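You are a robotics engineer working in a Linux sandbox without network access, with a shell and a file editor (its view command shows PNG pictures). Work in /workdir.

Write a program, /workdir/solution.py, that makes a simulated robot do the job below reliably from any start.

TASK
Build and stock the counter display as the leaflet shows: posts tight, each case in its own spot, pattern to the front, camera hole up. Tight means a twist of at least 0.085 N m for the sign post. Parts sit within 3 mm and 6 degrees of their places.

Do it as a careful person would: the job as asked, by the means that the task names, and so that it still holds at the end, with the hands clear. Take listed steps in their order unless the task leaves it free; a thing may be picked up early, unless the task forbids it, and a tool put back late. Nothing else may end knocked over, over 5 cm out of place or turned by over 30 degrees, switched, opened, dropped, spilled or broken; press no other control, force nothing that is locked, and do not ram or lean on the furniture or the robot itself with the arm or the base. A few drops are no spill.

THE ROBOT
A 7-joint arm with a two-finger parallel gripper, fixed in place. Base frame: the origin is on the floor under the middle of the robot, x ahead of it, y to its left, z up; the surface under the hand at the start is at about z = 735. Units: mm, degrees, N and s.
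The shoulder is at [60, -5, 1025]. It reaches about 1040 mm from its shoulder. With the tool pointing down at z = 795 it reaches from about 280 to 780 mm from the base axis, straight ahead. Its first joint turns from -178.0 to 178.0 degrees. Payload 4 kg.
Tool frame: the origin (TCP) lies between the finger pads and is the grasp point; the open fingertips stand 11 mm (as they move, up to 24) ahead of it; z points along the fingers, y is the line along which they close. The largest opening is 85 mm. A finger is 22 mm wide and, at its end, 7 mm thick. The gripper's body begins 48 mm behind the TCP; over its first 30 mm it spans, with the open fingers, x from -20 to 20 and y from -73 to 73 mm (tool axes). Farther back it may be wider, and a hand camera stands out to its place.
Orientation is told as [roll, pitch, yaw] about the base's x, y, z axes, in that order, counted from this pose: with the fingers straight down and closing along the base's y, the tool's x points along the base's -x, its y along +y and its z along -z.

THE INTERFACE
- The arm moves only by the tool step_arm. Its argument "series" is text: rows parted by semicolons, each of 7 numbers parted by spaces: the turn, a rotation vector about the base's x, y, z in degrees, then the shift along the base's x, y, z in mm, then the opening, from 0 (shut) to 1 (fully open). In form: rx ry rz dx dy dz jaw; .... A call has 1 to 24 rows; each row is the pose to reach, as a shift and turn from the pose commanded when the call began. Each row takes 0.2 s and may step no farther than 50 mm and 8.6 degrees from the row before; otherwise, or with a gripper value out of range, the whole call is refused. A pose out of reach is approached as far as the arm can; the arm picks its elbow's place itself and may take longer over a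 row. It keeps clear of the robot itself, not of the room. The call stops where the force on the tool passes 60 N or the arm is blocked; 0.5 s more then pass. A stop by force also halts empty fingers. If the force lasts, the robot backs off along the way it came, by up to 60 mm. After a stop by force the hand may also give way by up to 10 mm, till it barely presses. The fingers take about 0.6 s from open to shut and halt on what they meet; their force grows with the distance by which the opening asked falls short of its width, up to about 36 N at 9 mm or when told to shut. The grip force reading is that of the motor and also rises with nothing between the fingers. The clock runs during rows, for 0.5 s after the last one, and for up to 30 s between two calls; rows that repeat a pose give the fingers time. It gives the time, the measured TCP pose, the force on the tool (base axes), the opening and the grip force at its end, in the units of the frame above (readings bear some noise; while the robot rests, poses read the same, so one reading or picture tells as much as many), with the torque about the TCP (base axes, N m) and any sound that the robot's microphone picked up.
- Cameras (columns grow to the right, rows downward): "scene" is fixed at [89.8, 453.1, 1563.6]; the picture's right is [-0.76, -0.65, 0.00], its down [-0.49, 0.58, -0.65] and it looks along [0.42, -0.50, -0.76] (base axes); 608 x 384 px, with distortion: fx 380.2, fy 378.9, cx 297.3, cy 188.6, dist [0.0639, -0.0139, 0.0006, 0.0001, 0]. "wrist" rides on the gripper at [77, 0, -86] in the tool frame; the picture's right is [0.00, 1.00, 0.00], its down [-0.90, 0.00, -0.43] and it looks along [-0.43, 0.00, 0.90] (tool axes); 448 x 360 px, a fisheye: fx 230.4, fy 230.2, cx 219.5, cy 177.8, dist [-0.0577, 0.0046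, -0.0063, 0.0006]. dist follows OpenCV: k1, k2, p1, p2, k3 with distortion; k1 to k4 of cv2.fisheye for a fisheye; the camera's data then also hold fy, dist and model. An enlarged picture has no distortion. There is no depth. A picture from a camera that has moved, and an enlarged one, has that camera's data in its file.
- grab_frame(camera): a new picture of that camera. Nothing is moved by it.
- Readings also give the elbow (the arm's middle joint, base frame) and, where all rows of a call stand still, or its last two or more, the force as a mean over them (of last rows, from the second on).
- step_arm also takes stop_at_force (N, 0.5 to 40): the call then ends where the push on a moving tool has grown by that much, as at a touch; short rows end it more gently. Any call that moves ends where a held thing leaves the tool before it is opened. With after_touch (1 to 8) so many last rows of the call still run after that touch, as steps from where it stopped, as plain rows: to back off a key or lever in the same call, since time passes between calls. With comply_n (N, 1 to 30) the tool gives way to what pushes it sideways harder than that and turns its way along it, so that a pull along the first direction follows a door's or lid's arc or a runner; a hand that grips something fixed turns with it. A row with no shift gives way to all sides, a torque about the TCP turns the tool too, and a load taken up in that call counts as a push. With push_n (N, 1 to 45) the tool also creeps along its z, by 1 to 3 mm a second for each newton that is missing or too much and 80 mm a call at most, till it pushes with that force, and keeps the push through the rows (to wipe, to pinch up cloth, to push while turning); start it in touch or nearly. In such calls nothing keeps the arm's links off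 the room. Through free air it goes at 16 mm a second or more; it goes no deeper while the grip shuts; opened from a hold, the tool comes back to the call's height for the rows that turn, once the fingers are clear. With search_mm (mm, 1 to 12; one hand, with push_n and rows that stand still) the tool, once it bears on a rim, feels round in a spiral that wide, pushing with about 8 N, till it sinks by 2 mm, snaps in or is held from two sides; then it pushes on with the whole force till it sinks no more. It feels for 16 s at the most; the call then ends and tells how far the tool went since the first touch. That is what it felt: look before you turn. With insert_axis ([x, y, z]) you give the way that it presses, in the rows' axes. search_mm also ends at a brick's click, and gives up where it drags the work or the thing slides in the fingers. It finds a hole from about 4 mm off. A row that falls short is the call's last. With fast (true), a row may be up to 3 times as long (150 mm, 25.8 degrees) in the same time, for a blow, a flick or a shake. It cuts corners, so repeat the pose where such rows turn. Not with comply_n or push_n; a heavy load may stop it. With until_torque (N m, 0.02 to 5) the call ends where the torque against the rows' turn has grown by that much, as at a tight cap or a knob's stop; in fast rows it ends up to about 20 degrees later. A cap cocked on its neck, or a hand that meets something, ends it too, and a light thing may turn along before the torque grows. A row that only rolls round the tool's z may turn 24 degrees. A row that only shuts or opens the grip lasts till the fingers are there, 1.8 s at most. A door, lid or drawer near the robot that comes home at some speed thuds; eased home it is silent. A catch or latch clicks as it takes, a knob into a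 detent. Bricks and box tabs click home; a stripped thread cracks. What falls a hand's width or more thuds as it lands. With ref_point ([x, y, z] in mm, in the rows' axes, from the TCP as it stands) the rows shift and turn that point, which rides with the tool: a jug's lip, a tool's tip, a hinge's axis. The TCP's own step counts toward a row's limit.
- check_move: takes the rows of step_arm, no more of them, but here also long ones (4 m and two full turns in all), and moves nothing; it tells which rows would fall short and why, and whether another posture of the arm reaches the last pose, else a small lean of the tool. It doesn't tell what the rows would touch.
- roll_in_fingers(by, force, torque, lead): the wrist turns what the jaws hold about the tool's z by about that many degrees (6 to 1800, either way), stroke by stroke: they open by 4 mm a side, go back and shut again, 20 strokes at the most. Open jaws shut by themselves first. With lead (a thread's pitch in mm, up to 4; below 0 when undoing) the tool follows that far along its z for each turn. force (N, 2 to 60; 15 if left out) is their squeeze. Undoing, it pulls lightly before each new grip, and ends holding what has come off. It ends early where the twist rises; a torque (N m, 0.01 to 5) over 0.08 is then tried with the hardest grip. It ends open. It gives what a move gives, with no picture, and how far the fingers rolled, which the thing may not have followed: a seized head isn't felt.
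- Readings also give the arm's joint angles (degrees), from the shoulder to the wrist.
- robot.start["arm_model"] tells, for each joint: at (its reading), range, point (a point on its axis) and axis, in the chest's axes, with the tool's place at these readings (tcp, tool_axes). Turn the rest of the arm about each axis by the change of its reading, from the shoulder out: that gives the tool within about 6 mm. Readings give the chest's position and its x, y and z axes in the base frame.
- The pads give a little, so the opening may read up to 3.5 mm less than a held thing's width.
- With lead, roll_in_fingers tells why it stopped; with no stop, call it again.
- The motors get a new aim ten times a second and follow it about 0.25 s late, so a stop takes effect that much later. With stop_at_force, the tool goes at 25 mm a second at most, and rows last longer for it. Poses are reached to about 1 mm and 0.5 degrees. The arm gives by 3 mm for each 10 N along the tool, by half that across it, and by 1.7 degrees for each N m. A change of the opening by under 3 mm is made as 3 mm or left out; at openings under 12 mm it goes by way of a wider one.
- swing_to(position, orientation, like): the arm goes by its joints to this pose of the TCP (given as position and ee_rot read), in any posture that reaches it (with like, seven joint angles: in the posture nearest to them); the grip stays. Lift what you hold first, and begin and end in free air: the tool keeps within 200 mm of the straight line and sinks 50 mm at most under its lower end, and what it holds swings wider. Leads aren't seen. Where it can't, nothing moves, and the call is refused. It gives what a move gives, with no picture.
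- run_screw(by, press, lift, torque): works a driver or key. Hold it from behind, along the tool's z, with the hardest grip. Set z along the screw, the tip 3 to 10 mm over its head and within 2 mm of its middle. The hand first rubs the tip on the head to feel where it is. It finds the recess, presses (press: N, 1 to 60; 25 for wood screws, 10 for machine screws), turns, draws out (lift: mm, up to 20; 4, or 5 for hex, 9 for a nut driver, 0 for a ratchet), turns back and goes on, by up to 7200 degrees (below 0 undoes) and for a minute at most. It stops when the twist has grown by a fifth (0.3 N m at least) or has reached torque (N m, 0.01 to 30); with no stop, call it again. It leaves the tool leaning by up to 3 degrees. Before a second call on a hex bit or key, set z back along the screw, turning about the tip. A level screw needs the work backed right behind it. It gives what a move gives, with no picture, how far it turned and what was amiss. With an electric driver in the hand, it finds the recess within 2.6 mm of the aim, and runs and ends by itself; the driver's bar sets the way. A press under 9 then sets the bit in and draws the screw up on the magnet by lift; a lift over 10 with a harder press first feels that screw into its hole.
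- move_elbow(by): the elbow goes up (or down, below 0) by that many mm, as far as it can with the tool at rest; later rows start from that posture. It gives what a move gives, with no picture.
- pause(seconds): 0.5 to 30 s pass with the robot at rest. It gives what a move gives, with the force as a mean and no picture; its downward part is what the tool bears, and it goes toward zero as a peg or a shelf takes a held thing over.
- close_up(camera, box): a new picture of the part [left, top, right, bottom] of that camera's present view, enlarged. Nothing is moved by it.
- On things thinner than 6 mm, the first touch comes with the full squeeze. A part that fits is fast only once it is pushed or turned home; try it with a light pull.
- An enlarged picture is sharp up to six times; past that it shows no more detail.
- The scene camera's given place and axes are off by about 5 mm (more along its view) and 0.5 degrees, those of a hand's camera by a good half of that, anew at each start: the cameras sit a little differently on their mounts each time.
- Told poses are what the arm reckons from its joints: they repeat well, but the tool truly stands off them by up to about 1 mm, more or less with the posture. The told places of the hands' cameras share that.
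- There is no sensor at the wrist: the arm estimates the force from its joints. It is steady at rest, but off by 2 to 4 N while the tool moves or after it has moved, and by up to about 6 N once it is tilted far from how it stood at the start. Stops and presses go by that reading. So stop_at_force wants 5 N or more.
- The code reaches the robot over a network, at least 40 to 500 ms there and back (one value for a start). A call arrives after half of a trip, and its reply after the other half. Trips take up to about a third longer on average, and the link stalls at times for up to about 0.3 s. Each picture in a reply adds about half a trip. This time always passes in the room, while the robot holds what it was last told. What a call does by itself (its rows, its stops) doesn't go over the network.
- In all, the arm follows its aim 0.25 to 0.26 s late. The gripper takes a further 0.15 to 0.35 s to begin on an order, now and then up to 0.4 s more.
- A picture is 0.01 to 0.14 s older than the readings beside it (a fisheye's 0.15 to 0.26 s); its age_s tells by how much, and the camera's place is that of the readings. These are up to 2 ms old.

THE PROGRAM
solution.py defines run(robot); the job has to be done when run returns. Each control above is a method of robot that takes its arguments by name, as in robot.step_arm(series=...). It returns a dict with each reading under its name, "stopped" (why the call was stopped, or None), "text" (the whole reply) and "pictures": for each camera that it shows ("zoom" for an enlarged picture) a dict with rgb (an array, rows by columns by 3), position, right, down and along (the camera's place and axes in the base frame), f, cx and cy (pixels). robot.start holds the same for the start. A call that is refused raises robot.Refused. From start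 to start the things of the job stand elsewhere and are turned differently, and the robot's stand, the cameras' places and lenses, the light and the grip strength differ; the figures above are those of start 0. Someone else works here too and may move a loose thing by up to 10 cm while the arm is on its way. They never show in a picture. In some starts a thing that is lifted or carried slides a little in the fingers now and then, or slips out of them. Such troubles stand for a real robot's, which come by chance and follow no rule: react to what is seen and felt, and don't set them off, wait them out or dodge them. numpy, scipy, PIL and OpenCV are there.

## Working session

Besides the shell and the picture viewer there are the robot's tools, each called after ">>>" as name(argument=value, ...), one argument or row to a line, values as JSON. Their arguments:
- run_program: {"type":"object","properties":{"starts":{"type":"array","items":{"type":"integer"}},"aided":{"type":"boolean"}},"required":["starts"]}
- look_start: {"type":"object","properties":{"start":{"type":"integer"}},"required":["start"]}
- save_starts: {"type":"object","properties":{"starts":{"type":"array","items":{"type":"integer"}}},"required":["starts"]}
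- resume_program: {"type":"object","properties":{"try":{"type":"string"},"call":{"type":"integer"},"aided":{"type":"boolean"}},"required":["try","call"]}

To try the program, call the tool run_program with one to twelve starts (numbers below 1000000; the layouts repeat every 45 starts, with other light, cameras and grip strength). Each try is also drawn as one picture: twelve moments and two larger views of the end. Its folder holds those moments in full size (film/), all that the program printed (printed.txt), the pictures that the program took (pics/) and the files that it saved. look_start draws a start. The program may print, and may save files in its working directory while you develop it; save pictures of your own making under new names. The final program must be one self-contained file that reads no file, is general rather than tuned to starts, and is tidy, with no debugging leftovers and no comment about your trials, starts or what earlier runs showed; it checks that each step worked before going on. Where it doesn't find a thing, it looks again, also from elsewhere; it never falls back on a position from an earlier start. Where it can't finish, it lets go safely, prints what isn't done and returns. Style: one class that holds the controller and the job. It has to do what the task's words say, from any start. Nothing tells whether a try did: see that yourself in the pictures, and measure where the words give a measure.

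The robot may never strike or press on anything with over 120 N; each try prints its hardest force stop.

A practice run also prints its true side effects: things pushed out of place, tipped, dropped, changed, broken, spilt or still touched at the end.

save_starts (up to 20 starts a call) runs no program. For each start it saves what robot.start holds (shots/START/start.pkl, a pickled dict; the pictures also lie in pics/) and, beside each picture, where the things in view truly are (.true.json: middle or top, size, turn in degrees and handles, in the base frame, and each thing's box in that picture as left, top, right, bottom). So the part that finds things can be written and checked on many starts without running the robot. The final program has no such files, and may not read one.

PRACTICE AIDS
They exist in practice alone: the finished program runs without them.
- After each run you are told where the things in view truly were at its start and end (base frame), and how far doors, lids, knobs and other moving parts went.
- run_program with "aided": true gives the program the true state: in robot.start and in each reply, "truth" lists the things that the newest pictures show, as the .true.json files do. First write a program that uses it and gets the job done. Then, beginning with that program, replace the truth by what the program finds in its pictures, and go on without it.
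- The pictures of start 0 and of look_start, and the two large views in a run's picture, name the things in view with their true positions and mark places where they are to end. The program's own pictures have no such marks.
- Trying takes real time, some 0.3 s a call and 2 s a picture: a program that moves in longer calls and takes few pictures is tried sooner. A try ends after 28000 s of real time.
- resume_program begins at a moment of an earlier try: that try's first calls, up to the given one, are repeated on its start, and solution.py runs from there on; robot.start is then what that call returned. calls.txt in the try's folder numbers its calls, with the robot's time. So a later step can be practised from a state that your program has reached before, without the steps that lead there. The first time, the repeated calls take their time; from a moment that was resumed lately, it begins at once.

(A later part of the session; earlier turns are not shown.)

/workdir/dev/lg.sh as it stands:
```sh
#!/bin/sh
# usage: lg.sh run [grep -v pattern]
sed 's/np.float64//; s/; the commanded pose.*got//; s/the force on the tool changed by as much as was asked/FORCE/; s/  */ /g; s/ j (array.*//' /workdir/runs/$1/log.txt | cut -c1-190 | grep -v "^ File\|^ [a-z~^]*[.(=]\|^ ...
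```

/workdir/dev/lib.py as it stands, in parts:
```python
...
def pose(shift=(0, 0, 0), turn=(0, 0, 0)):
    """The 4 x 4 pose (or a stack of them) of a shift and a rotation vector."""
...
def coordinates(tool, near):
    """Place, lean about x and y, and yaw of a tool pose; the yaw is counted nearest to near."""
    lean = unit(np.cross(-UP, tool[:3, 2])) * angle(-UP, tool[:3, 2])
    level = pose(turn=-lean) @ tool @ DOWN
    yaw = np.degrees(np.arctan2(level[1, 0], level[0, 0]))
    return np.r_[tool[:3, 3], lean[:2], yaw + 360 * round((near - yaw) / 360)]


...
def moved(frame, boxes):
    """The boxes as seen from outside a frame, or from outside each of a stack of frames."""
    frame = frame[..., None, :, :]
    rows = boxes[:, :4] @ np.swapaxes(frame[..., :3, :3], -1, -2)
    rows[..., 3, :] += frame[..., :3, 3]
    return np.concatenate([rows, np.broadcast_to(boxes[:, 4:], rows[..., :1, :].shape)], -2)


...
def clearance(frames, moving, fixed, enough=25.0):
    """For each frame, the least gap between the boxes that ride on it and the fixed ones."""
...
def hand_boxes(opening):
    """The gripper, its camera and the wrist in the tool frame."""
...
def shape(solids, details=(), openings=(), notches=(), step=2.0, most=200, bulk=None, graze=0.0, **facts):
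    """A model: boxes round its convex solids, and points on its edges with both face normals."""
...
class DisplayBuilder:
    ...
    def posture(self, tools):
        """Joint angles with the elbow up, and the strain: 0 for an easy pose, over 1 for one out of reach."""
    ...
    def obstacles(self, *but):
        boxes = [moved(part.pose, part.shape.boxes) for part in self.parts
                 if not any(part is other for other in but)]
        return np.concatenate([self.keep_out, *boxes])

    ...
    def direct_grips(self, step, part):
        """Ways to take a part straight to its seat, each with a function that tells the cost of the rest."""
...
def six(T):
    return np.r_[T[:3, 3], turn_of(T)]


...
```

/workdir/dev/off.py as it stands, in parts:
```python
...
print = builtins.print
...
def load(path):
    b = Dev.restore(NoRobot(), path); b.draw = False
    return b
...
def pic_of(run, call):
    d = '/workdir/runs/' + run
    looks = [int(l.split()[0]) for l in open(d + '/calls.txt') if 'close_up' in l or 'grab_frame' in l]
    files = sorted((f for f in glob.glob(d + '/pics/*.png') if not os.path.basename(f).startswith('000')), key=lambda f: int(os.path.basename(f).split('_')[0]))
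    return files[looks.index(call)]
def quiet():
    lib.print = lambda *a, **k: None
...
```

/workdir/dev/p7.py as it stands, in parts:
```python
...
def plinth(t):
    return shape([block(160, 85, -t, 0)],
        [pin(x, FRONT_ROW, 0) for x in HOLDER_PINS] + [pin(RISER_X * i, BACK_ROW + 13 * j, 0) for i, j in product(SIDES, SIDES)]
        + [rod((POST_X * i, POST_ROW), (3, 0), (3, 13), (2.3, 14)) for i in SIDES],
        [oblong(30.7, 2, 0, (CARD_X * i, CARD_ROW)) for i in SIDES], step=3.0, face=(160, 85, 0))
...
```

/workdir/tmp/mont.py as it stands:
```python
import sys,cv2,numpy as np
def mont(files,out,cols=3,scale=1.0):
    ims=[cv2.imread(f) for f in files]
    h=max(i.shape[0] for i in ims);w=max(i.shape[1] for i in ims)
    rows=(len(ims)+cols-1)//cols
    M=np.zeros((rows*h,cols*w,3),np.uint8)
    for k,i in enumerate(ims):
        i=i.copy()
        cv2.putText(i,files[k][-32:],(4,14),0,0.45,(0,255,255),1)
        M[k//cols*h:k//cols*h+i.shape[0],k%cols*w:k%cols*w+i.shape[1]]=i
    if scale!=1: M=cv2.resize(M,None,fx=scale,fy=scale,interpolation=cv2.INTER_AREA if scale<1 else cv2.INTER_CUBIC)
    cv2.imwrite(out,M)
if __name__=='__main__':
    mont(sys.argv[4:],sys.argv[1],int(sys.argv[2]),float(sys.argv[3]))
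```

```bash
cd /workdir/dev; ./lg.sh 033_start14 | awk '/=== step 13/,/=== step 14/' | head -80
```

```text
=== step 13 case orange install
 [569] fit#266 rack 0.79 d=[ 3.2 1.97 -0.25 -0. -0. -0.4 ] -> [182.94 512.17 761.96 1.45 -0.28 -45.27]
 [570] fit#267 case 0.81 d=[-1.76 -1.29 0.39 0.1 -0.03 0.23] -> [ 92.21 424.87 744.26 1.53 -0.34 -45.04]
 take case orange hold [ 33. 0. 151.5 0. -0. 180. ] cost 14.2 tool [113.2 398.21 895.55 1.25 -0.88 134.96]
 sank, left 0.2 F [1.1, -0.7, -0.3]
 taken width 11.6 force [1.1, -0.7, -2.3] [89.2, 17.8, 8.5, 105.1, -2.5, 55.8, -124.8]
 [582] fit#268 case 0.74 d=[ 0.5 0.28 -1.73 0.16 0.03 0.57] -> [477.89 282.6 893.23 7.76 1.94 -44.18]
 [583] fit#269 plinth 0.99 d=[ 0.84 1.38 -0.08 -0. 0. 0.14] -> [479.5 282.82 757.47 0. 0. -43.98]
 [583] fit#270 holder 0.93 d=[ 0.51 0.18 -0. -0. 0. -0.31] -> [499.11 303.33 827.58 -0. 0. -44.16]
 lined up case end [-0.85 0.39 8.04 6. 4.5 0.24] grip [ 32.43 0.3 150.02 -0.16 0.27 -179.43] [40.9, 24.6, 26.0, 78.7, -18.2, 76.5, -57.1]
 [586] fit#271 case 0.84 d=[ 0.42 0.05 -1.35 0.09 0.02 0.53] -> [498.13 303.47 861.48 7.53 2.07 -44.2 ]
 [587] fit#272 plinth 1.00 d=[-0.09 0.08 0.08 -0. 0. 0.02] -> [479.49 282.95 757.64 0. 0. -43.96]
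 [587] fit#273 holder 0.90 d=[-0.03 -0.05 0. -0. 0. 0.03] -> [499.04 303.44 827.74 0. 0. -44.11]
 [592] step_arm stopped: stopped in row 6: FORCE [519.3, 262.3, 998.7] [0.4, -0.7, 0.8]
 NOTE caught 10
 sank, left 10.1 F [0.4, -0.7, 0.8]
 [597] fit#274 case 0.86 d=[ 0.11 -0.04 -0.53 0.14 0.01 0.27] -> [478.7 283.72 892.21 7.41 2.02 -44.16]
 [598] fit#275 plinth 0.99 d=[ 0.14 0.08 0. -0. 0. -0.01] -> [479.64 282.9 757.56 0. 0. -43.96]
 [598] fit#276 holder 0.91 d=[ 0.06 -0.12 -0. -0. 0. -0.29] -> [499.16 303.27 827.67 0. 0. -44.41]
 lined up case end [-0.85 0.39 8.04 6. 4.61 0.24] grip [ 31.89 0.34 148.14 -0.38 0.3 -178.64] [40.2, 25.1, 24.5, 78.0, -17.5, 76.7, -57.1]
 [601] fit#277 case 0.79 d=[ 0.14 0.22 0.17 0.04 0.01 -0.01] -> [498.35 303.91 860.43 7.96 1.92 -44.07]
 [602] fit#278 plinth 1.00 d=[-0. -0.19 0.17 -0. 0. -0.04] -> [479.51 282.77 757.73 0. 0. -44.01]
 [602] fit#279 holder 0.90 d=[-0.04 0.03 0. -0. -0. 0.09] -> [499.03 303.17 827.84 0. 0. -44.35]
 [607] step_arm stopped: stopped in row 8: FORCE [519.1, 262.4, 999.9] [1.1, -0.8, 0.1]
 NOTE caught 12
 sank, left 11.6 F [1.1, -0.8, 0.1]
 [612] fit#280 case 0.81 d=[-0.17 0.01 0.03 0.01 0.01 0.06] -> [478.44 283.18 891.9 7.45 1.99 -44.22]
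 [613] fit#281 plinth 0.99 d=[ 0.06 0.14 -0.04 -0. 0. 0.06] -> [479.65 282.83 757.52 0. 0. -43.94]
 [613] fit#282 holder 0.94 d=[-0.1 -0.13 -0. -0. -0. -0.2 ] -> [498.98 303.22 827.62 -0. 0. -44.49]
 lined up case end [-0.86 0.39 8.04 6. 4.64 0.24] grip [ 31.93 0.59 148.34 -0.43 0.31 -178.59] [39.5, 25.0, 23.3, 78.1, -16.9, 76.5, -57.6]
 [616] fit#283 case 0.86 d=[ 0.1 0.01 -0.02 0.04 0.01 0.04] -> [497.51 302.67 859.51 7.48 1.97 -44.26]
 [617] fit#284 plinth 1.00 d=[-0.11 0.03 0.14 -0. 0. -0.01] -> [479.59 282.92 757.7 0. 0. -43.96]
 [617] fit#285 holder 0.93 d=[ 0.05 -0.01 0. -0. 0. -0. ] -> [498.96 303.27 827.81 -0. 0. -44.5 ]
 [622] step_arm stopped: stopped in row 8: FORCE [519.3, 261.5, 999.5] [0.8, 0.1, 1.0]
 NOTE caught 11
 sank, left 11.2 F [0.8, 0.1, 1.0]
 [626] fit#286 case 0.87 d=[-0.06 -0.28 0.21 0.05 0. 0.02] -> [478.24 283.36 893.27 7.5 1.85 -44.28]
 [627] fit#287 plinth 0.99 d=[ 0.12 0.02 -0.09 -0. 0. 0. ] -> [479.69 282.85 757.47 0. 0. -43.95]
 [627] fit#288 holder 0.90 d=[-0.13 0.07 -0. -0. -0. -0.22] -> [499.01 303.34 827.58 -0. 0. -44.72]
 lined up case end [-0.86 0.39 8.04 6. 4.65 0.24] grip [ 31.89 0.33 148.53 -0.52 0.32 -178.52] [39.1, 24.8, 22.5, 78.0, -16.5, 76.5, -58.0]
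 [630] fit#289 case 0.84 d=[-0.06 -0.06 -0.04 -0.04 0.01 -0.07] -> [498.46 304.29 860.05 7.53 2.37 -44.23]
 [631] fit#290 plinth 1.00 d=[-0.32 0.08 0.19 -0. 0. -0.01] -> [479.51 283.13 757.75 0. 0. -43.96]
 [631] fit#291 holder 0.94 d=[ 0.1 -0.05 0. -0. 0. 0.1 ] -> [498.87 303.51 827.86 0. 0. -44.63]
 [636] step_arm stopped: stopped in row 8: FORCE [519.2, 263.6, 997.2] [1.5, -0.7, -0.6]
 NOTE caught 9
 sank, left 8.8 F [1.5, -0.7, -0.6]
 [641] fit#292 case 0.82 d=[-0.52 0.09 -0.74 0.01 -0.01 -0.66] -> [477.54 283.44 893.41 7.38 1.85 -43.65]
 [642] fit#293 plinth 0.99 d=[ 0.06 0.05 0.03 -0. 0. 0. ] -> [479.59 283.12 757.59 0. 0. -43.96]
 [642] fit#294 holder 0.93 d=[ 0.07 0.23 -0. -0. -0. 0.39] -> [499.16 303.63 827.69 -0. 0. -44.23]
 lined up case end [-0.86 0.39 8.04 6. 4.64 0.24] grip [ 32.47 0.35 147.75 -0.48 0.33 -179.25] [38.6, 24.8, 21.7, 77.9, -16.1, 76.5, -58.4]
 [645] fit#295 case 0.90 d=[ 0.05 -0.01 0.14 0.03 0. 0.49] -> [498.12 302.74 859.53 7.4 2.39 -44.66]
 [646] fit#296 plinth 1.00 d=[ 0.2 -0.18 0.26 -0. 0. -0.03] -> [479.6 282.85 757.82 0. 0. -43.98]
 [646] fit#297 holder 0.94 d=[ 0. 0.1 0. -0. -0. 0.12] -> [499.26 303.42 827.92 -0. 0. -44.14]
 [649] step_arm stopped: stopped in row 9: FORCE [520.1, 261.8, 999.3] [1.4, -0.4, 0.5]
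 NOTE caught 11
 sank, left 11.4 F [1.4, -0.4, 0.5]
 [654] fit#298 case 0.91 d=[ 0.08 -0.04 0.1 -0.02 0.01 0.2 ] -> [478.64 283.07 892.14 7.17 1.98 -43.94]
 [655] fit#299 plinth 1.00 d=[-0.01 0.06 -0.03 -0. 0. 0.02] -> [479.63 282.91 757.53 -0. 0. -43.96]
 [655] fit#300 holder 0.92 d=[-0.01 -0.3 -0. -0. 0. -0.28] -> [499.06 303.28 827.63 -0. 0. -44.4 ]
 lined up case end [-0.86 0.39 8.04 6. 4.63 0.24] grip [ 32.35 0.3 148. -0.5 0.33 -178.56] [38.1, 25.1, 21.0, 77.6, -15.8, 76.7, -58.2]
 [658] fit#301 case 0.82 d=[-0. 0.1 -0.23 -0. -0.01 -0.07] -> [496.92 303.56 860.02 7.51 1.94 -44.37]
 [659] fit#302 plinth 1.00 d=[-0.12 -0.16 0.19 -0. 0. -0.01] -> [479.44 282.88 757.74 0. 0. -43.97]
 [659] fit#303 holder 0.95 d=[ 0.05 0.07 0. -0. 0. -0.02] -> [498.95 303.27 827.85 -0. 0. -44.42]
 [664] step_arm stopped: stopped in row 7: FORCE [519.3, 261.6, 999.3] [0.7, -0.1, 0.2]
 NOTE caught 12
 sank, left 11.6 F [0.7, -0.1, 0.2]
 [669] fit#304 case 0.87 d=[ 0.03 -0.16 -0.35 -0.01 -0. 0.07] -> [478.1 282.6 891.86 7.39 2.01 -44.04]
 [670] fit#305 plinth 1.00 d=[-0.04 0.12 0.02 -0. 0. 0.01] -> [479.49 282.99 757.58 0. 0. -43.96]
 [670] fit#306 holder 0.94 d=[-0.05 -0.11 -0. -0. -0. 0.01] -> [498.89 303.34 827.68 -0. 0. -44.4 ]
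 lined up case end [-0.86 0.39 8.04 6. 4.64 0.24] grip [ 32.32 0.23 147.41 -0.48 0.33 -178.57] [37.4, 24.9, 20.1, 78.0, -15.5, 76.2, -58.5]
 [673] fit#307 case 0.86 d=[ 0.01 -0.09 0.33 -0.03 0. -0.09] -> [497.28 302.19 859.62 7.36 2.01 -43.94]
 [674] fit#308 plinth 1.00 d=[ 0.07 0.05 0.17 -0. 0. -0.01] -> [479.58 282.98 757.72 0. 0. -43.97]
 [674] fit#309 holder 0.98 d=[ 0.01 0.05 0. -0. 0. 0.06] -> [499.02 303.34 827.83 -0. 0. -44.36]
 [677] step_arm stopped: stopped in row 6: FORCE [518.1, 260.5, 1001.7] [0.2, -0.2, 0.8]
 NOTE caught 14
 sank, left 14.1 F [0.2, -0.2, 0.8]
 [682] fit#310 case 0.84 d=[-0.12 0.12 -0.2 -0.05 -0. -0.01] -> [477.83 283.17 892.6 7.62 2.23 -44.25]
 [683] fit#311 plinth 0.99 d=[-0.08 -0.12 0.04 -0. 0. 0.01] -> [479.44 282.95 757.6 0. 0. -43.96]
 [683] fit#312 holder 0.92 d=[-0. 0.03 -0. -0. -0. -0.09] -> [498.89 303.34 827.7 -0. 0. -44.44]
 lined up case end [-0.86 0.39 8.04 6. 4.64 0.24] grip [ 32.43 0.25 147.54 -0.4 0.33 -178.67] [36.7, 24.7, 19.4, 78.1, -15.5, 76.1, -58.7]
```

```bash
cd /workdir/dev; ./lg.sh 033_start1 | awk '/=== step 1 post/,/=== step 2 /' | head -120
```

```text
=== step 1 post None install
 [70] fit#99 tray 1.00 d=[ 1.29 1.22 -0.12 0. -0. -0.07] -> [585.93 175.16 755.57 0. -0. -45.32]
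 [71] fit#100 post 0.91 d=[-0.52 -0.2 -0.01 0.15 -0.27 -0. ] -> [614.03 231.8 755.56 0.03 -0.31 -45.32]
 take post None hold [ 0. 0. 223.49 -0. 0. 180. ] cost 0.9 tool [612.88 232.14 979.04 -0.09 -0.29 134.68]
 sank, left -0.4 F [-0.1, 0.1, 0.6]
 taken width 13.9 force [0.3, 1.0, -2.0] [27.3, 42.7, 11.3, 48.0, -7.1, 89.9, -64.2]
 [81] fit#101 post 0.60 d=[ 0.73 -0.11 5.26 -0.36 0.01 -0. ] -> [484.04 369.27 796.41 -0.27 -0.45 74.5 ]
 [82] fit#102 plinth 0.93 d=[-1.16 -1.24 0.06 0. -0. 0.07] -> [370.28 378.85 758.19 0. -0. -45.22]
 NOTE slid [ 1.7 0.1 -4.5 -1.8 -0.5 0. ]
 [84] fit#103 post 0.56 d=[-0.12 0.12 1.77 0.44 -0.02 0.02] -> [478.25 369.09 800.59 0.48 0.31 74.76]
 [85] fit#104 plinth 0.92 d=[ 0.08 -0.03 -0.16 0. -0. -0. ] -> [370.32 378.77 757.96 0. -0. -45.22]
 lined up post end [ 0. 0. 0.4 0. 0. 120. ] grip [ -2.87 0.05 228.41 0.76 -1.77 179.97] [32.1, 37.1, -16.6, 58.4, 7.9, 86.0, 28.7]
 [87] fit#105 post 0.64 d=[-0.85 -0.15 5.75 0.36 -0.07 0.01] -> [479.9 372.28 783.86 0.79 -0.15 75.04]
 [88] fit#106 plinth 0.91 d=[-0.08 0.03 0.02 0. -0. -0.02] -> [370.28 378.85 758.14 0. -0. -45.24]
 NOTE slid [ 1.3 0.1 -4.4 0.3 -0.6 -0. ]
 [90] fit#107 post 0.57 d=[-0.59 -0.09 2.23 0.19 -0.04 0. ] -> [477.65 362.72 785.7 -0.46 1.04 74.66]
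 [91] fit#108 plinth 0.91 d=[-0.23 -0.1 -0.1 0. -0. 0.01] -> [370.04 378.94 758.03 0. -0. -45.23]
 NOTE slid [ 1.2 -0.2 -16.6 0.6 -1.4 0. ]
 [93] fit#109 post 0.42 d=[-0.26 -0. 0. 0.04 -0.01 0. ] -> [480.62 368.85 802.67 0.01 -0.19 74.74]
 [94] fit#110 plinth 0.88 d=[ 0.33 0.49 -0.18 0. 0. -0.09] -> [370.62 379.05 757.95 0. 0. -45.32]
 lined up post end [ 0. 0. 0.4 0. 0. 120. ] grip [ -5.26 0.17 250.11 -0.23 -4.26 179.96] [31.0, 33.1, -17.1, 61.5, 7.6, 83.1, 28.8]
 [96] fit#111 post 0.78 d=[ 0.07 0.08 -0.12 -0.03 0.01 0.01] -> [481.11 368.37 775.71 0.03 -0.05 74.72]
 [97] fit#112 plinth 0.88 d=[ 0.02 -0.1 -0.12 0. 0. 0.02] -> [370.57 378.96 758.01 0. -0. -45.3 ]
 [101] step_arm stopped: stopped in row 6: FORCE [480.3, 365.8, 1023.3] [0.3, 2.0, 0.4]
 NOTE caught 15
 sank, left 14.9 F [0.3, 2.0, 0.4]
 [104] fit#113 post 0.70 d=[ 0.78 0.01 -0.4 -0.2 0.05 -0.01] -> [481.11 366.08 803.32 -0.27 0.34 74.63]
 [105] fit#114 plinth 0.59 d=[ 0.41 8.28 -0.88 0. -0. -0.32] -> [376.74 384.5 757.25 0. -0. -45.61]
post: the plinth was not seen
 [108] fit#115 plinth+ 0.91 d=[14.04 9.07 -0.03 -0. 0. -0.4 ] -> [386.89 375.36 758.09 0. 0. -45.69]
 [108] fit#116 plinth 0.95 d=[-0.07 -0.1 -0.52 0. 0. 0.07] -> [386.76 375.34 757.57 0. 0.01 -45.63]
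=== step 1 post None install
 [110] fit#117 post 0.87 d=[-0.06 0.04 0.01 0.05 0.01 0.01] -> [497.65 363.41 801.6 -0.12 -0.14 74.31]
 [111] fit#118 plinth 0.89 d=[ 1.01 -0.1 0. 0. 0. -0.09] -> [387.4 374.55 758.13 0. 0. -45.72]
 lined up post end [ 0. 0. 0.4 0. 0. 120. ] grip [ -3.05 0.27 253.2 -0.03 -3.56 179.98] [30.5, 35.1, -16.7, 57.5, 7.9, 85.4, 29.8]
 [113] fit#119 post 0.90 d=[-0.16 0.05 0.35 0.06 0.01 0.01] -> [498.34 363.56 775.84 -0.07 -0.11 74.3 ]
 [114] fit#120 plinth 0.90 d=[-0.19 0.03 -0.12 0. -0. -0.03] -> [387.29 374.71 758. 0. -0. -45.75]
 [118] step_arm stopped: stopped in row 10: FORCE [498.9, 361.9, 1022.6] [1.6, 1.5, 0.8]
 NOTE caught 11
 sank, left 10.6 F [1.6, 1.5, 0.8]
 [121] fit#121 post 0.83 d=[ 0.22 0.01 0.09 -0.1 0.02 -0. ] -> [496.96 362.76 802.06 -0.03 0.03 74.42]
 [122] fit#122 plinth 0.81 d=[ 0.47 0.44 -0.38 0. -0. -0.71] -> [387.93 374.68 757.74 0. -0. -46.46]
 lined up post end [ 0. 0. 0.4 0. 0. 120. ] grip [ -3.14 0.33 253.64 0.01 -3.54 179.98] [30.4, 35.3, -16.8, 57.1, 7.8, 85.9, 30.0]
 [124] fit#123 post 0.81 d=[-0.04 -0.01 -0.07 0.02 0.01 0. ] -> [497.73 361.78 775.33 -0.01 0.02 73.42]
 [125] fit#124 plinth 0.85 d=[ 0.03 -0.02 -0.22 0. -0. -0.04] -> [387.93 374.64 757.9 0. -0. -46.5 ]
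 [129] step_arm stopped: stopped in row 9: FORCE [497.7, 360.6, 1022.4] [1.5, 1.5, 0.3]
 NOTE caught 11
 sank, left 10.5 F [1.5, 1.5, 0.3]
 [132] fit#125 post 0.74 d=[ 0.8 -0.03 -1. -0.02 0.06 -0. ] -> [498.01 362.77 802.97 -0.08 -0.1 73.41]
 [133] fit#126 plinth 0.84 d=[ 1.29 -0.87 -0.22 0. -0. -0.41] -> [388.19 373.11 757.9 0. -0. -46.91]
 lined up post end [ 0. 0. 0.4 0. 0. 120. ] grip [ -3.83 0.29 252.53 0.02 -3.47 179.98] [30.4, 35.1, -16.6, 57.4, 7.8, 85.6, 29.1]
 [135] fit#127 post 0.76 d=[ 0.27 0. -0.26 -0.01 0.03 -0. ] -> [498.26 359.61 776.15 -0.08 -0.13 73.41]
 [136] fit#128 plinth 0.90 d=[-0.05 0.25 -0.17 0. 0. -0.03] -> [388.34 373.32 757.95 0. -0. -46.93]
 [143] step_arm stopped: stopped in row 5: FORCE [496.1, 354.0, 1029.8] [-0.5, 0.9, 1.0]
 NOTE caught 19
 sank, left 19.2 F [-0.5, 0.9, 1.0]
 [146] fit#129 post 0.85 d=[-0.9 0.02 0.12 0.17 -0.04 0.01] -> [497.22 357.72 799.86 -0.15 0.27 73.41]
 [147] fit#130 plinth 0.86 d=[ 0.26 -0.28 -0.06 0. 0. -0.07] -> [388.31 372.94 758.06 0. -0. -47.01]
 lined up post end [ 0. 0. 0.4 0. 0. 120. ] grip [ -3.2 0.33 252.43 -0.14 -3.48 179.99] [30.2, 35.1, -16.5, 57.9, 7.9, 85.4, 29.3]
 [149] fit#131 post 0.88 d=[-0.44 0.08 0.61 -0.08 -0.01 0. ] -> [499. 359.96 775.74 0.11 -0.05 72.81]
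 [150] fit#132 plinth 0.87 d=[ 0.05 0.15 -0.03 0. -0. 0.09] -> [388.46 373. 758.1 0. -0. -46.92]
 [153] step_arm stopped: stopped in row 10: FORCE [498.8, 358.1, 1022.2] [0.4, 1.9, 0.4]
 NOTE caught 11
 sank, left 10.6 F [0.4, 1.9, 0.4]
 [156] fit#133 post 0.78 d=[ 0.73 -0.02 -0.35 -0.07 0.05 -0.01] -> [498.31 359.84 801.92 -0.02 0.18 73.32]
 [157] fit#134 plinth 0.89 d=[ 1.08 -0.11 -0.1 0. -0. -0.69] -> [389.11 372.14 758.03 0. -0. -47.61]
 lined up post end [ 0. 0. 0.4 0. 0. 120. ] grip [ -3.5 0.37 252.67 0.01 -3.44 179.99] [30.2, 35.2, -16.6, 57.2, 7.8, 85.9, 29.3]
 [159] fit#135 post 0.84 d=[ 0.02 -0.01 0.13 -0.02 0.01 -0. ] -> [499.83 358.84 777.34 0.44 -0.3 72.32]
 [160] fit#136 plinth 0.87 d=[-0.24 0.03 -0.22 0. -0. 0.02] -> [388.97 372.33 757.9 0. -0. -47.58]
 [163] step_arm stopped: stopped in row 10: FORCE [497.9, 355.7, 1022.7] [1.6, 1.3, 0.3]
 NOTE caught 12
 sank, left 11.6 F [1.6, 1.3, 0.3]
 [166] fit#137 post 0.71 d=[ 0.58 -0.01 -0.74 -0.06 0.04 -0. ] -> [498. 358.65 801.88 0.1 0.06 72.32]
 [167] fit#138 plinth 0.83 d=[ 1.29 -0.23 -0.37 0. -0. -0.13] -> [389.67 371.22 757.76 0. -0. -47.72]
 lined up post end [ 0. 0. 0.4 0. 0. 120. ] grip [ -3.11 0.36 253.1 -0.03 -2.69 179.99] [29.9, 34.9, -16.5, 57.8, 7.5, 85.5, 28.6]
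 [169] fit#139 post 0.87 d=[-0.08 0.01 -0.05 0.01 0.01 0. ] -> [499.93 356.82 776.06 -0.15 -0.27 72.3 ]
 [170] fit#140 plinth 0.87 d=[-0.11 0.17 -0.14 0. -0. -0.07] -> [389.73 371.42 757.98 0. -0. -47.79]
 [177] step_arm stopped: stopped in row 5: FORCE [497.2, 352.3, 1029.7] [-1.0, 0.6, 0.9]
 NOTE caught 18
 sank, left 18.3 F [-1.0, 0.6, 0.9]
 [180] fit#141 post 0.52 d=[-0.39 0.04 0.62 0.05 -0.01 0.01] -> [498.77 356.94 800.72 0.29 -0.05 72.31]
 [181] fit#142 plinth 0.86 d=[ 0.48 0.22 -0.19 0. 0. 0. ] -> [390.21 371.22 757.93 0. 0. -47.79]
 lined up post end [ 0. 0. 0.4 0. 0. 120. ] grip [ -2.69 0.41 253.77 -0.07 -3.07 179.99] [30.1, 35.2, -16.3, 57.2, 7.8, 86.2, 28.6]
 [183] fit#143 post 0.85 d=[-0.02 -0.01 0.08 0.01 0.01 0. ] -> [499.14 353.29 776.04 -0.38 -0.06 71.79]
 [184] fit#144 plinth 0.89 d=[-0.33 -0.25 -0.17 0. 0. -0.04] -> [389.8 371.29 757.96 0. -0. -47.83]
 [191] step_arm stopped: stopped in row 5: FORCE [497.6, 352.7, 1029.9] [-0.2, 0.3, 0.6]
 NOTE caught 18
 sank, left 17.7 F [-0.2, 0.3, 0.6]
 [194] fit#145 post 0.57 d=[-0.22 -0.01 0.48 0.15 -0.01 0.01] -> [498.36 355.79 801.76 0.28 0.03 72.31]
 [195] fit#146 plinth 0.87 d=[ 0.31 0.18 -0.04 0. 0. -0.03] -> [390.14 371.18 758.08 0. 0. -47.86]
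 lined up post end [ 0. 0. 0.4 0. 0. 120. ] grip [ -2.54 0.41 254.37 -0.22 -3.53 179.99] [29.9, 34.9, -16.4, 57.5, 7.7, 85.9, 28.7]
 [197] fit#147 post 0.87 d=[ 0.02 0.01 0.18 -0.04 0.01 -0. ] -> [502.61 357.44 775.58 -0.1 -0.44 71.78]
 [198] fit#148 plinth 0.86 d=[-0.43 -0.02 -0.14 0. -0. 0.06] -> [389.84 371.49 757.99 0. -0. -47.8 ]
 [202] step_arm stopped: stopped in row 5: FORCE [500.7, 355.6, 1029.9] [-0.3, -0.3, 0.7]
 NOTE caught 17
 sank, left 17.0 F [-0.3, -0.3, 0.7]
 [205] fit#149 post 0.92 d=[-0.07 0.05 -0.39 -0.09 0.01 -0. ] -> [498.39 356.64 802.44 0.22 0.05 72.32]
 [206] fit#150 plinth 0.80 d=[ 0.04 -0.14 -0.34 0. -0. 0.06] -> [389.76 371.37 757.79 0. -0. -47.74]
 lined up post end [ 0. 0. 0.4 0. 0. 120. ] grip [ -2.48 0.46 254.16 -0.09 -3.52 179.99] [29.7, 34.7, -16.5, 57.7, 7.5, 85.6, 28.7]
 [208] fit#151 post 0.87 d=[-0.1 0.02 0.02 0.01 0.01 0. ] -> [502.11 354.03 776.22 -0.09 -0.05 71.9 ]
 [209] fit#152 plinth 0.85 d=[ 0.18 0.07 -0.24 0. -0. -0.01] -> [389.94 371.28 757.88 0. -0. -47.76]
 [213] step_arm stopped: stopped in row 5: FORCE [499.9, 351.8, 1029.8] [-0.2, 0.6, 1.1]
 NOTE caught 17
 sank, left 17.3 F [-0.2, 0.6, 1.1]
 [216] fit#153 post 0.91 d=[ 0.29 -0.05 -0.16 0.03 0.03 -0. ] -> [498.1 357.29 801.8 0.29 0.19 72.02]
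 [217] fit#154 plinth 0.85 d=[ 0.09 -0.15 -0.26 0. 0. 0.06] -> [389.89 371.11 757.87 0. -0. -47.69]
 lined up post end [ 0. 0. 0.4 0. 0. 120. ] grip [ -2.66 0.44 254.01 -0.12 -3.49 179.99] [29.8, 34.9, -16.5, 57.6, 7.5, 85.6, 28.4]
 [219] fit#155 post 0.89 d=[ 0.08 -0.06 -0.2 0. 0.02 -0. ] -> [498.21 357.88 776.09 -0.11 0.01 72.4 ]
 [220] fit#156 plinth 0.86 d=[-0.12 0.26 -0.09 0. -0. -0.09] -> [390. 371.38 758.03 -0. -0. -47.78]
 [224] step_arm stopped: stopped in row 5: FORCE [496.6, 356.0, 1029.9] [-1.1, 1.5, 0.4]
 NOTE caught 18
 sank, left 17.7 F [-1.1, 1.5, 0.4]
post: the part did not go in
=== step 1 post None install
 [228] fit#157 post 0.77 d=[-0.75 -0.02 0.61 0.04 -0.05 -0. ] -> [499.14 356.36 801.54 0.17 -0.12 72.01]
 [229] fit#158 plinth 0.80 d=[-0.28 -0.24 -0.39 0. -0. 0.02] -> [389.63 371.42 757.74 0. -0. -47.76]
 lined up post end [ 0. 0. 0.4 0. 0. 120. ] grip [ -2.01 0.37 254.46 -0.17 -3.52 179.99] [29.8, 34.6, -16.5, 58.0, 7.6, 85.2, 28.4]
 [231] fit#159 post 0.67 d=[-0.49 -0.01 0.69 -0.05 -0.04 -0.01] -> [499.09 354.46 775.42 -0.3 0.26 72.61]
 [232] fit#160 plinth 0.89 d=[-0.05 0.1 -0.17 0. -0. -0.01] -> [389.67 371.53 757.95 0. -0. -47.77]
 [236] step_arm stopped: stopped in row 5: FORCE [498.8, 354.7, 1029.9] [0.0, 0.0, -0.7]
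```

```bash
cd /workdir/runs/033_start1; sed -n '72,106p' moves.txt | cut -c1-220; ls ov | sed -n 1,400p | grep post | head -30
```

```text
72 step_arm 278.1 [612.8, 231.8, 1070.0] [0.0, -0.2, 134.8] [-0.3, 0.9, 0.2] 27.6 [26.1, 43.4, 11.2, 37.9, -8.0, 99.3, -64.4] 0.000 0.000 0.000 0.000 0.000 0.000 0.318 2
73 step_arm 280.0 [612.9, 232.1, 1039.7] [-0.3, 0.2, 134.8] [-0.6, 0.4, 1.2] 27.6 [26.9, 42.3, 11.3, 45.4, -7.5, 92.4, -64.1] -0.229 -0.435 -0.121 0.004 0.262 -30.000 0.318 6
74 step_arm 281.5 [612.7, 232.7, 1029.0] [0.2, 0.5, 134.8] [-0.1, 0.5, 0.5] 27.6 [27.3, 42.7, 11.4, 46.8, -7.2, 91.0, -64.3] -0.156 0.059 -0.122 -0.096 -0.038 -10.658 0.318 4
75 step_arm 283.9 [613.0, 231.8, 1021.5] [0.2, 0.5, 134.8] [0.0, 0.2, 0.6] 27.6 [27.3, 42.6, 11.3, 48.3, -7.1, 89.6, -64.1] 0.000 0.000 0.000 0.104 -0.638 -7.958 0.318 8
76 step_arm 287.8 [612.8, 232.0, 978.6] [0.2, 0.5, 134.8] [-0.1, 0.1, 0.6] 27.6 [27.7, 43.2, 11.1, 55.0, -7.1, 82.4, -63.8] 0.000 0.000 0.000 -0.119 0.338 -42.458 0.318 16
77 step_arm 289.2 [612.9, 232.0, 979.0] [0.2, 0.5, 134.8] [0.0, 0.2, 1.0] 13.9 [27.7, 43.2, 11.1, 55.0, -7.2, 82.4, -63.8] 0.000 0.000 0.000 0.000 0.000 0.000 0.024 2
78 step_arm 293.3 [613.0, 232.2, 1022.5] [0.2, 0.5, 134.8] [0.3, 1.0, -2.0] 13.9 [27.3, 42.7, 11.3, 48.0, -7.1, 89.9, -64.2] -0.000 0.000 -0.000 0.000 0.000 44.000 0.024 17
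79 step_arm 296.9 [547.4, 300.6, 1023.8] [0.1, 0.3, -165.5] [1.1, -0.5, -0.5] 13.9 [30.7, 37.9, -2.0, 56.4, 1.4, 85.5, -17.9] 0.143 0.396 59.951 -65.377 68.168 1.228 0.024 14
80 step_arm 300.4 [482.1, 368.4, 1025.1] [0.1, 0.4, -105.5] [1.2, -1.8, -1.0] 6.0 [33.3, 36.8, -15.9, 59.6, 9.4, 84.3, 27.4] 0.219 0.021 59.953 -65.377 68.168 1.228 0.024 14
81 close_up None None None None None None  1
82 grab_frame None None None None None None  1
83 step_arm 303.7 [479.8, 366.9, 1030.3] [-1.9, 0.8, -105.2] [0.1, -1.1, -1.8] 6.0 [32.1, 37.1, -16.6, 58.4, 7.9, 86.0, 28.7] 0.831 1.748 0.321 -1.919 -1.465 5.034 0.024 3
84 close_up None None None None None None  1
85 grab_frame None None None None None None  1
86 step_arm 306.6 [480.8, 367.4, 1018.0] [-0.9, 2.4, -105.0] [-0.5, 0.3, 19.7] 6.0 [31.5, 36.0, -16.8, 62.7, 8.0, 81.0, 28.7] 0.640 -1.357 -0.091 -0.032 -1.219 -25.922 0.024 6
87 close_up None None None None None None  1
88 grab_frame None None None None None None  1
89 step_arm 311.0 [478.9, 362.9, 1020.8] [-0.5, 1.4, -105.4] [0.2, 0.8, -2.3] 6.0 [31.8, 35.6, -16.5, 62.8, 8.5, 81.9, 28.2] -0.127 -0.444 -0.318 -1.315 -3.014 16.962 0.024 3
90 close_up None None None None None None  1
91 grab_frame None None None None None None  1
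92 step_arm 313.5 [478.6, 363.4, 1052.1] [0.3, 3.9, -105.3] [-0.3, 0.8, -0.7] 6.0 [31.0, 33.1, -17.1, 61.5, 7.6, 83.1, 28.8] 2.083 -1.265 0.093 -0.109 0.502 30.654 0.024 4
93 close_up None None None None None None  1
94 grab_frame None None None None None None  1
95 step_arm 316.3 [479.4, 363.1, 1025.7] [0.2, 4.3, -105.3] [0.4, 0.9, 0.1] 6.0 [30.4, 33.4, -17.2, 66.0, 7.5, 78.0, 28.8] 0.371 -0.025 -0.045 0.716 0.088 -26.035 0.024 6
96 close_up None None None None None None  1
97 grab_frame None None None None None None  1
98 step_arm 318.4 [478.8, 363.6, 1032.3] [0.3, 4.4, -105.3] [0.0, 1.1, -1.2] 6.0 [30.6, 33.2, -17.2, 65.0, 7.5, 79.1, 28.8] -0.044 0.016 -0.016 -0.221 0.316 6.802 0.024 3
99 step_arm 320.7 [478.3, 362.8, 1024.9] [0.2, 4.4, -105.3] [-0.1, 0.9, -0.3] 6.0 [30.4, 33.3, -17.2, 66.3, 7.5, 77.8, 28.8] 0.000 0.000 0.000 -0.226 -0.684 -7.813 0.024 8
100 step_arm 323.0 [479.3, 362.8, 1024.3] [0.2, 4.4, -105.3] [-1.1, 0.8, -0.1] 6.0 [30.3, 33.4, -17.2, 66.2, 7.5, 77.8, 28.9] 0.000 0.000 0.000 0.695 0.001 -0.412 0.024 8
101 step_arm 324.8 [480.3, 365.8, 1023.3] [0.3, 4.5, -105.3] [0.3, 2.0, 0.4] 6.0 [30.5, 33.6, -17.2, 65.9, 7.6, 77.6, 28.7] 0.000 0.000 0.000 -0.305 0.002 -15.912 0.024 15
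102 step_arm 326.5 [478.0, 362.0, 1025.9] [0.2, 4.4, -105.4] [0.4, 3.5, -1.5] 6.0 [30.3, 33.1, -17.2, 66.4, 7.5, 77.9, 28.7] -0.211 0.165 -0.009 -1.121 -2.384 3.202 0.024 5
103 step_arm 328.1 [479.7, 362.0, 1052.9] [0.0, 3.8, -105.4] [0.5, 0.5, -1.0] 6.0 [30.8, 33.3, -17.1, 61.0, 7.5, 83.6, 28.9] -0.141 0.043 0.084 1.178 1.414 26.102 0.024 4
104 close_up None None None None None None  1
105 grab_frame None None None None None None  1
106 step_arm 331.3 [479.6, 361.9, 1067.8] [0.0, 3.8, -105.4] [0.3, -0.6, -1.6] 6.0 [31.0, 33.2, -17.1, 58.4, 7.4, 86.3, 29.1] -0.000 0.000 -0.000 0.000 0.000 15.000 0.024 8
033_90_post0.jpg
036_92_post0.jpg
047_93_post0.jpg
050_95_post0.jpg
050_95_post1.jpg
068_98_post0.jpg
071_100_post0.jpg
081_101_post0.jpg
084_103_post0.jpg
087_105_post0.jpg
087_105_post1.jpg
090_107_post0.jpg
093_109_post0.jpg
096_111_post0.jpg
096_111_post1.jpg
104_113_post0.jpg
110_117_post0.jpg
113_119_post0.jpg
113_119_post1.jpg
121_121_post0.jpg
124_123_post0.jpg
124_123_post1.jpg
132_125_post0.jpg
135_127_post0.jpg
135_127_post1.jpg
146_129_post0.jpg
149_131_post0.jpg
149_131_post1.jpg
156_133_post0.jpg
159_135_post0.jpg
```

```bash
cd /workdir/runs/033_start1; python ../../tmp/mont.py /workdir/tmp/a.png 3 0.5 ov/047_93_post0.jpg ov/081_101_post0.jpg ov/113_119_post0.jpg; cd ..; grep -l "post: the part slipped" */printed.txt; grep -h "post.*slipped\|post.*found" */printed.txt | cut -c1-200 | head -20
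```

```text
1 post [87] found [276.  68.  -1.] up [0. 0. 1.]
1 post [74] found [276.  67.  -5.] up [-0.01 -0.    1.  ]
1 post [91] found [276.  68.  -4.] up [-0.01 -0.    1.  ]
1 post [108] found [277.  68.  -5.] up [0. 0. 1.]
1 post [126] found [277.  68.  -4.] up [-0.01 -0.    1.  ]
1 post [144] found [276.  68.  -4.] up [-0. -0.  1.]
1 post [1082] found [173.  68.  18.] up [ 1.    0.01 -0.04]
1 post [1115] found [173. -74.   5.] up [0.99 0.   0.16]
1 post [1148] found [138.   8.  10.] up [-1.   -0.    0.01]
1 post [1170] found [-189.  121.    7.] up [1. 0. 0.]
1 post [1210] found [116. -74.   7.] up [ 0.99 -0.01  0.17]
1 post [1248] found [-64. -84.  46.] up [-0.99 -0.01 -0.12]
0 post [1496] found [-101.   48.   13.] up [ 0.98 -0.02  0.2 ]
0 post [1529] found [162.  56.  10.] up [ 0.98 -0.04  0.22]
0 post [1707] found [-90.  48.   9.] up [0.01 1.   0.06]
0 post [1737] found [188. -86.  38.] up [-0.01  1.   -0.1 ]
0 post [1761] found [140.  -9.   8.] up [1.   0.   0.01]
0 post [1792] found [-97.   7.   8.] up [ 1.   -0.   -0.01]
0 post [1824] found [-155.  107.  -11.] up [-0.01  1.    0.  ]
0 post [1855] found [ 39. -49.   9.] up [ 1.   -0.01 -0.  ]
```

View /workdir/tmp/a.png

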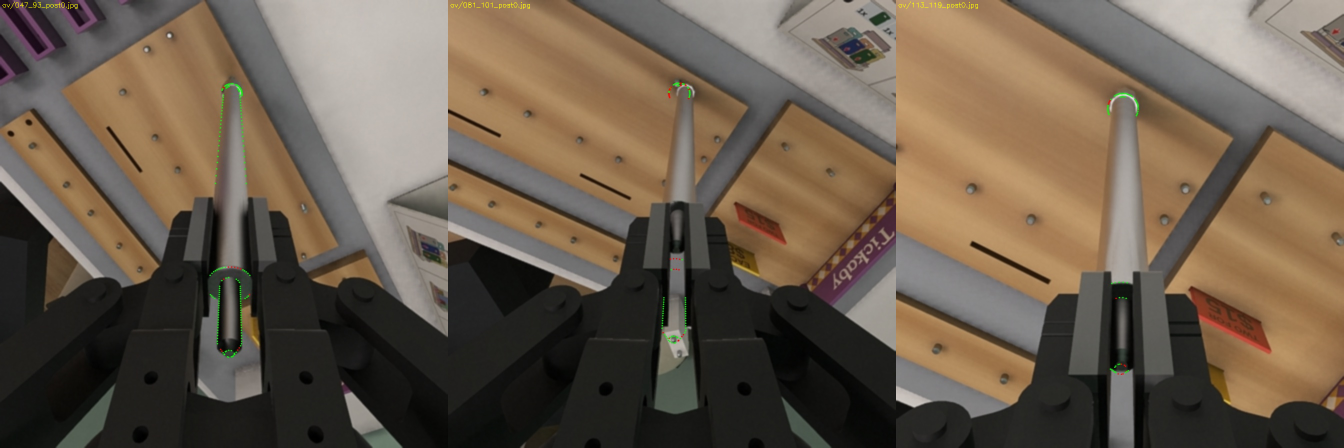

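```bash
cd /workdir/dev; ./lg.sh 033_start1 | awk '/=== step 1 post/,/=== step 2 /' | sed -n '121,175p'; cat t24.py; ls ../runs/033_start1/st | sort -n | head -20 | tr '\n' ' '
```

```text
 NOTE caught 16
 sank, left 15.8 F [0.0, 0.0, -0.7]
 [239] fit#161 post 0.36 d=[ 0.72 0.01 3.99 -0.08 0.01 -0. ] -> [499.42 356.9 797.99 -0. -0.11 72.11]
 [240] fit#162 plinth 0.85 d=[ 0.32 0.11 -0.27 0. -0. -0.03] -> [389.97 371.36 757.86 0. -0. -47.79]
 NOTE slid [ 2.1 0. -7.5 -0.2 -0.8 0. ]
 [242] fit#163 post 0.43 d=[ 0.77 -0.05 6.89 0.19 -0.02 0.01] -> [500.2 356.3 795.17 -0.18 0.25 72.59]
 [243] fit#164 plinth 0.83 d=[-0.03 0.09 -0.34 0. 0. 0.01] -> [390.01 371.44 757.78 0.01 0. -47.78]
 NOTE slid [-3.4 -0. -5.2 0.1 0.6 0. ]
 lined up post end [ 0. 0. 0.4 0. 0. 120. ] grip [ 0. 0.36 268.53 -0.05 -3.73 -180. ] [29.5, 34.3, -16.7, 56.9, 7.4, 86.3, 29.2]
 [245] fit#165 post 0.41 d=[-0.7 0.01 7.09 -0.1 -0.12 -0.01] -> [500.72 356.83 768.86 0.03 -0.31 72.09]
 [246] fit#166 plinth 0.83 d=[-0.1 -0.3 -0.41 0. -0. 0.03] -> [389.72 371.32 757.72 -0. -0. -47.75]
 sank, left 3.4 F [-0.7, 0.7, 4.9]
 let go at [ 85.28 72.32 3.85 -0.07 -0.19 119.84] F [-0.7, 0.7, 4.9]
 [259] rolled 0.0 26.5
 [259] roll_in_fingers stopped: the jaws are shut, and hold nothing [499.7, 356.3, 985.5] [-0.8, 0.1, 0.5]
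post: the post did not get tight
 [265] fit#167 plinth+ 0.85 d=[-0.43 0.42 -0.02 -0. 0. -0.09] -> [389.74 371.92 757.7 -0. -0. -47.84]
 [265] fit#168 plinth 0.94 d=[-0.06 -0.08 -0.31 0. -0. 0.04] -> [389.64 371.91 757.39 -0. -0. -47.8 ]
=== step 1 post None track_down
 NOTE found [83. 52. 17.] up [ 1. 0.01 -0.07]
=== step 0 post None check
 [272] fit#169 plinth 0.95 d=[ 2.54 1.4 -0.4 0. -0. -0.03] -> [392.38 370.97 757.73 -0. -0. -47.83]
 [273] fit#170 post 0.89 d=[-1.72 -1.09 0.04 0.01 -0.02 0. ] -> [385.97 482.17 757.76 -0. -0.02 -47.83]
 inspected post [0. 0. 0. 0. 0. 0.] on plinth [-85. 71. 0. 0. 0. 0.]
=== step 1 post None install
post: the part cannot be gripped where it lies
=== step 1 post None track_down
 NOTE found [ 88. -200. 6.] up [ 1. -0.06 0.01]
=== step 0 post None check
 [285] fit#171 plinth 0.92 d=[-2.15 -0.44 -0.45 0. 0. 0.05] -> [390.61 372.27 757.68 0. -0. -47.78]
 [286] fit#172 post 0.91 d=[ 1.28 -1.17 0.01 0.01 0.01 -0. ] -> [386.06 481.19 757.7 0.01 0. -47.78]
 inspected post [-0. 0. -0. -0. 0. 0.] on plinth [-85. 71. -0. -0. 0. 0.]
=== step 1 post None install
 [292] fit#173 shelf 0.96 d=[ 0.16 0.85 0.67 0.07 -0. -0.22] -> [260.1 269.27 740.98 0.04 0.08 134.57]
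 [292] fit#174 riser 0.87 d=[-0.16 0.5 0.82 0.17 0.96 0.39] -> [397.15 68.56 741.83 -0.62 0.89 90.18]
 [293] fit#175 post 0.94 d=[ 0.08 -0.02 -0.09 0. -0.03 -0. ] -> [ 481.65 348.45 770. 101.35 51.72 -106.67]
post: the part cannot be gripped where it lies
=== step 1 post None track_down
 NOTE found [82. 58. 30.] up [ 0.02 -1. -0.06]
=== step 0 post None check
 [306] fit#176 plinth 0.93 d=[-0.3 -0.61 -0.57 0. 0. 0.1 ] -> [389.96 372.08 757.56 0. 0. -47.68]
 [307] fit#177 post 0.95 d=[ 1.94 -0.03 0.02 -0.01 0.02 0.01] -> [386.51 481.28 757.59 0. 0.02 -47.67]
 inspected post [-0. -0. 0. 0. 0. -0.] on plinth [-85. 71. 0. 0. 0. -0.]
=== step 1 post None install
 [313] fit#178 post 0.90 d=[ 0.04 0.08 0.03 -0.37 0.29 0. ] -> [ 480.33 347.72 767.75 -42.65 -101.27 100.68]
post: the part cannot be gripped where it lies
=== step 1 post None track_down
 NOTE found [85. 52. 13.] up [ 1. -0. -0.02]
=== step 0 post None check
 [327] fit#179 plinth 0.95 d=[ 0.35 -0.12 -0.52 0. 0. -0.03] -> [390.1 371.74 757.61 0. -0. -47.71]
 [328] fit#180 post 0.93 d=[ 1.71 -0.06 0.02 -0.01 0.01 -0.01] -> [386.54 481.09 757.63 0. 0.02 -47.72]
 inspected post [ 0. 0. 0. -0. 0. -0.] on plinth [-85. 71. -0. -0. 0. -0.]
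=== step 1 post None install
post: the part cannot be gripped where it lies
=== step 2 riser white install
from off import *
import time
quiet()
ims=[]
def views_at(b,run,call):
    looks=[int(l.split()[0]) for l in open(f'/workdir/runs/{run}/calls.txt') if 'close_up' in l]
    k=looks.index(call); out=[]
    for c in looks[k-1:k+1]:
        l=next(l for l in open(f'/workdir/runs/{run}/moves.txt') if l.startswith(f'{c} ') or l.startswith(f'{c-1} '))
        L=[l for l in open(f'/workdir/runs/{run}/moves.txt') if int(l.split()[0])<=c and ' step_arm ' in l][-1]
        import re; a=re.findall(r'\[[^\]]*\]',L)
        b.reading.update(position=eval(a[0]),ee_rot=eval(a[1]),grip_width=85.0)
        out.append(b.as_view(pic(pic_of(run,c))))
    return out
for a in sys.argv[1:]:
    run,call=a.split(':'); call=int(call)
    b=last_state(run,call); b.misses=[]; part=next(p for p in b.parts if p.lost); step=next(s for s in b.steps if s.part is part)
    views=views_at(b,run,call)
    last=np.r_[apply(part.pose, part.shape.corners.mean(0))[:2], b.deck]
    t=time.time(); G=b.fallen_poses(part,views,last,120+norm(np.ptp(part.shape.corners,axis=0))/4); t1=time.time()
    found=part.pose if b.refit(part,views,G,FALLEN_ROUNDS) else None; found=None if found is None else part.pose; t2=time.time()
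    if found is None: print(a,'not found'); continue
    part.pose,part.carrier,part.lost=found,None,False; b.settle(part)
    sh=b.fit(views,[part],(.1,)*6,search=False)[1]
    p=b.best_grip(step,part)
    print(a,part.kind,len(G),'%.2f'%sh,(inv(b.plinth.pose)@found)[:3,3].round(),found[2,:3].round(2),'| cost %.0f'%p.cost,*(('parks',(p.end@inv(p.hold))[2,:3].round()) if p.parks else ()),'w',p.width,'hold',p.hold[:3,3].round(),p.hold[:3,2].round(2),'tool',coordinates(p.tool,0)[3:].round(),'t %.0f %.0f %.0f'%(t1-t,t2-t1,time.time()-t2))
    c=project(views[-1],apply(found,part.shape.corners.mean(0))); im=draw(b,views[-1],[part]); 
    r=340 if part.kind in('shelf','post') else 200
    ims.append(cv2.resize(cv2.getRectSubPix(im,(2*r,2*r),tuple(map(float,c*2))),(360,360),interpolation=cv2.INTER_AREA))
while len(ims)%4: ims.append(0*ims[0])
cv2.imwrite(os.environ.get('OUT','/workdir/tmp/m.png'),np.vstack([np.hstack(ims[i:i+4]) for i in range(0,len(ims),4)]))
30.pkl 68.pkl 108.pkl 226.pkl 265.pkl 277.pkl 297.pkl 317.pkl 332.pkl 363.pkl 394.pkl 425.pkl 504.pkl 533.pkl 611.pkl 633.pkl 850.pkl 1042.pkl 1226.pkl 1409.pkl 
```

```bash
cd /workdir/dev; cat > t31.py <<'E'
from off import *
quiet()
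b=load('/workdir/runs/033_start1/st/297.pkl'); step=b.steps[1]; part=step.part; part.lost=False; b.misses=[]
print(six(inv(b.plinth.pose)@part.pose), part.pose[:3,:3].round(2))
plans=sorted(b.direct_grips(step,part),key=lambda p:p.cost)
for p in plans[:6]:
    c,e=p.rest()
    tool=p.tool
    print('%.0f %.0f'%(p.cost,c),coordinates(tool,0).round(),p.hold[:3,3].round(),p.hold[:3,2].round(2),b.posture(tool)[1].round(2), clearance(tool[None],hand_boxes(25),b.obstacles(part)[1:]), clearance(tool[None],hand_boxes(14)[12:],moved(part.pose,part.shape.boxes)))
E
python t31.py; f=$(python -c "
from off import *
print(pic_of('033_start1',293))"); cp $f /workdir/tmp/a.png; ls ../runs/033_start1/ov | grep "^29[23]"; python ../tmp/mont.py /workdir/tmp/a.png 2 0.6 ../runs/033_start1/ov/292_173_shelf0.jpg ../runs/033_start1/ov/293_175_post0.jpg
```

```text
[ 78.81  51.41  12.32  63.39  78.08 -74.33] [[-0.11  0.69 -0.72]
 [ 0.13 -0.7  -0.7 ]
 [-0.99 -0.17 -0.02]]
767 1 [ 373.  238.  787.   38.  -28. -140.] [-20.  -0. 154.] [ 0.71 -0.   -0.71] 3.39 [6.59] [25.]
894 1 [ 367.  245.  790.   21.  -45. -127.] [-21. -10. 154.] [ 0.61  0.35 -0.71] 4.12 [7.49] [25.]
1532 1 [ 379.  233.  791.   56.  -13. -152.] [-26.   7. 154.] [ 0.61 -0.35 -0.71] 0.0 [6.5] [25.]
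1567 2 [ 333.  180.  809.   77.   -4. -167.] [-45.   9. 223.] [ 0.35 -0.61 -0.71] 0.0 [16.21] [25.]
1581 1 [ 362.  250.  791.    8.  -63. -114.] [-21. -17. 154.] [ 0.35  0.61 -0.71] 0.97 [6.96] [25.]
1582 0 [309. 204. 819.  -0. -84. -98.] [-49. -26. 223.] [ 0.    0.71 -0.71] 0.0 [23.49] [25.]
292_173_shelf0.jpg
292_174_riser0.jpg
293_175_post0.jpg
293_175_post1.jpg
```

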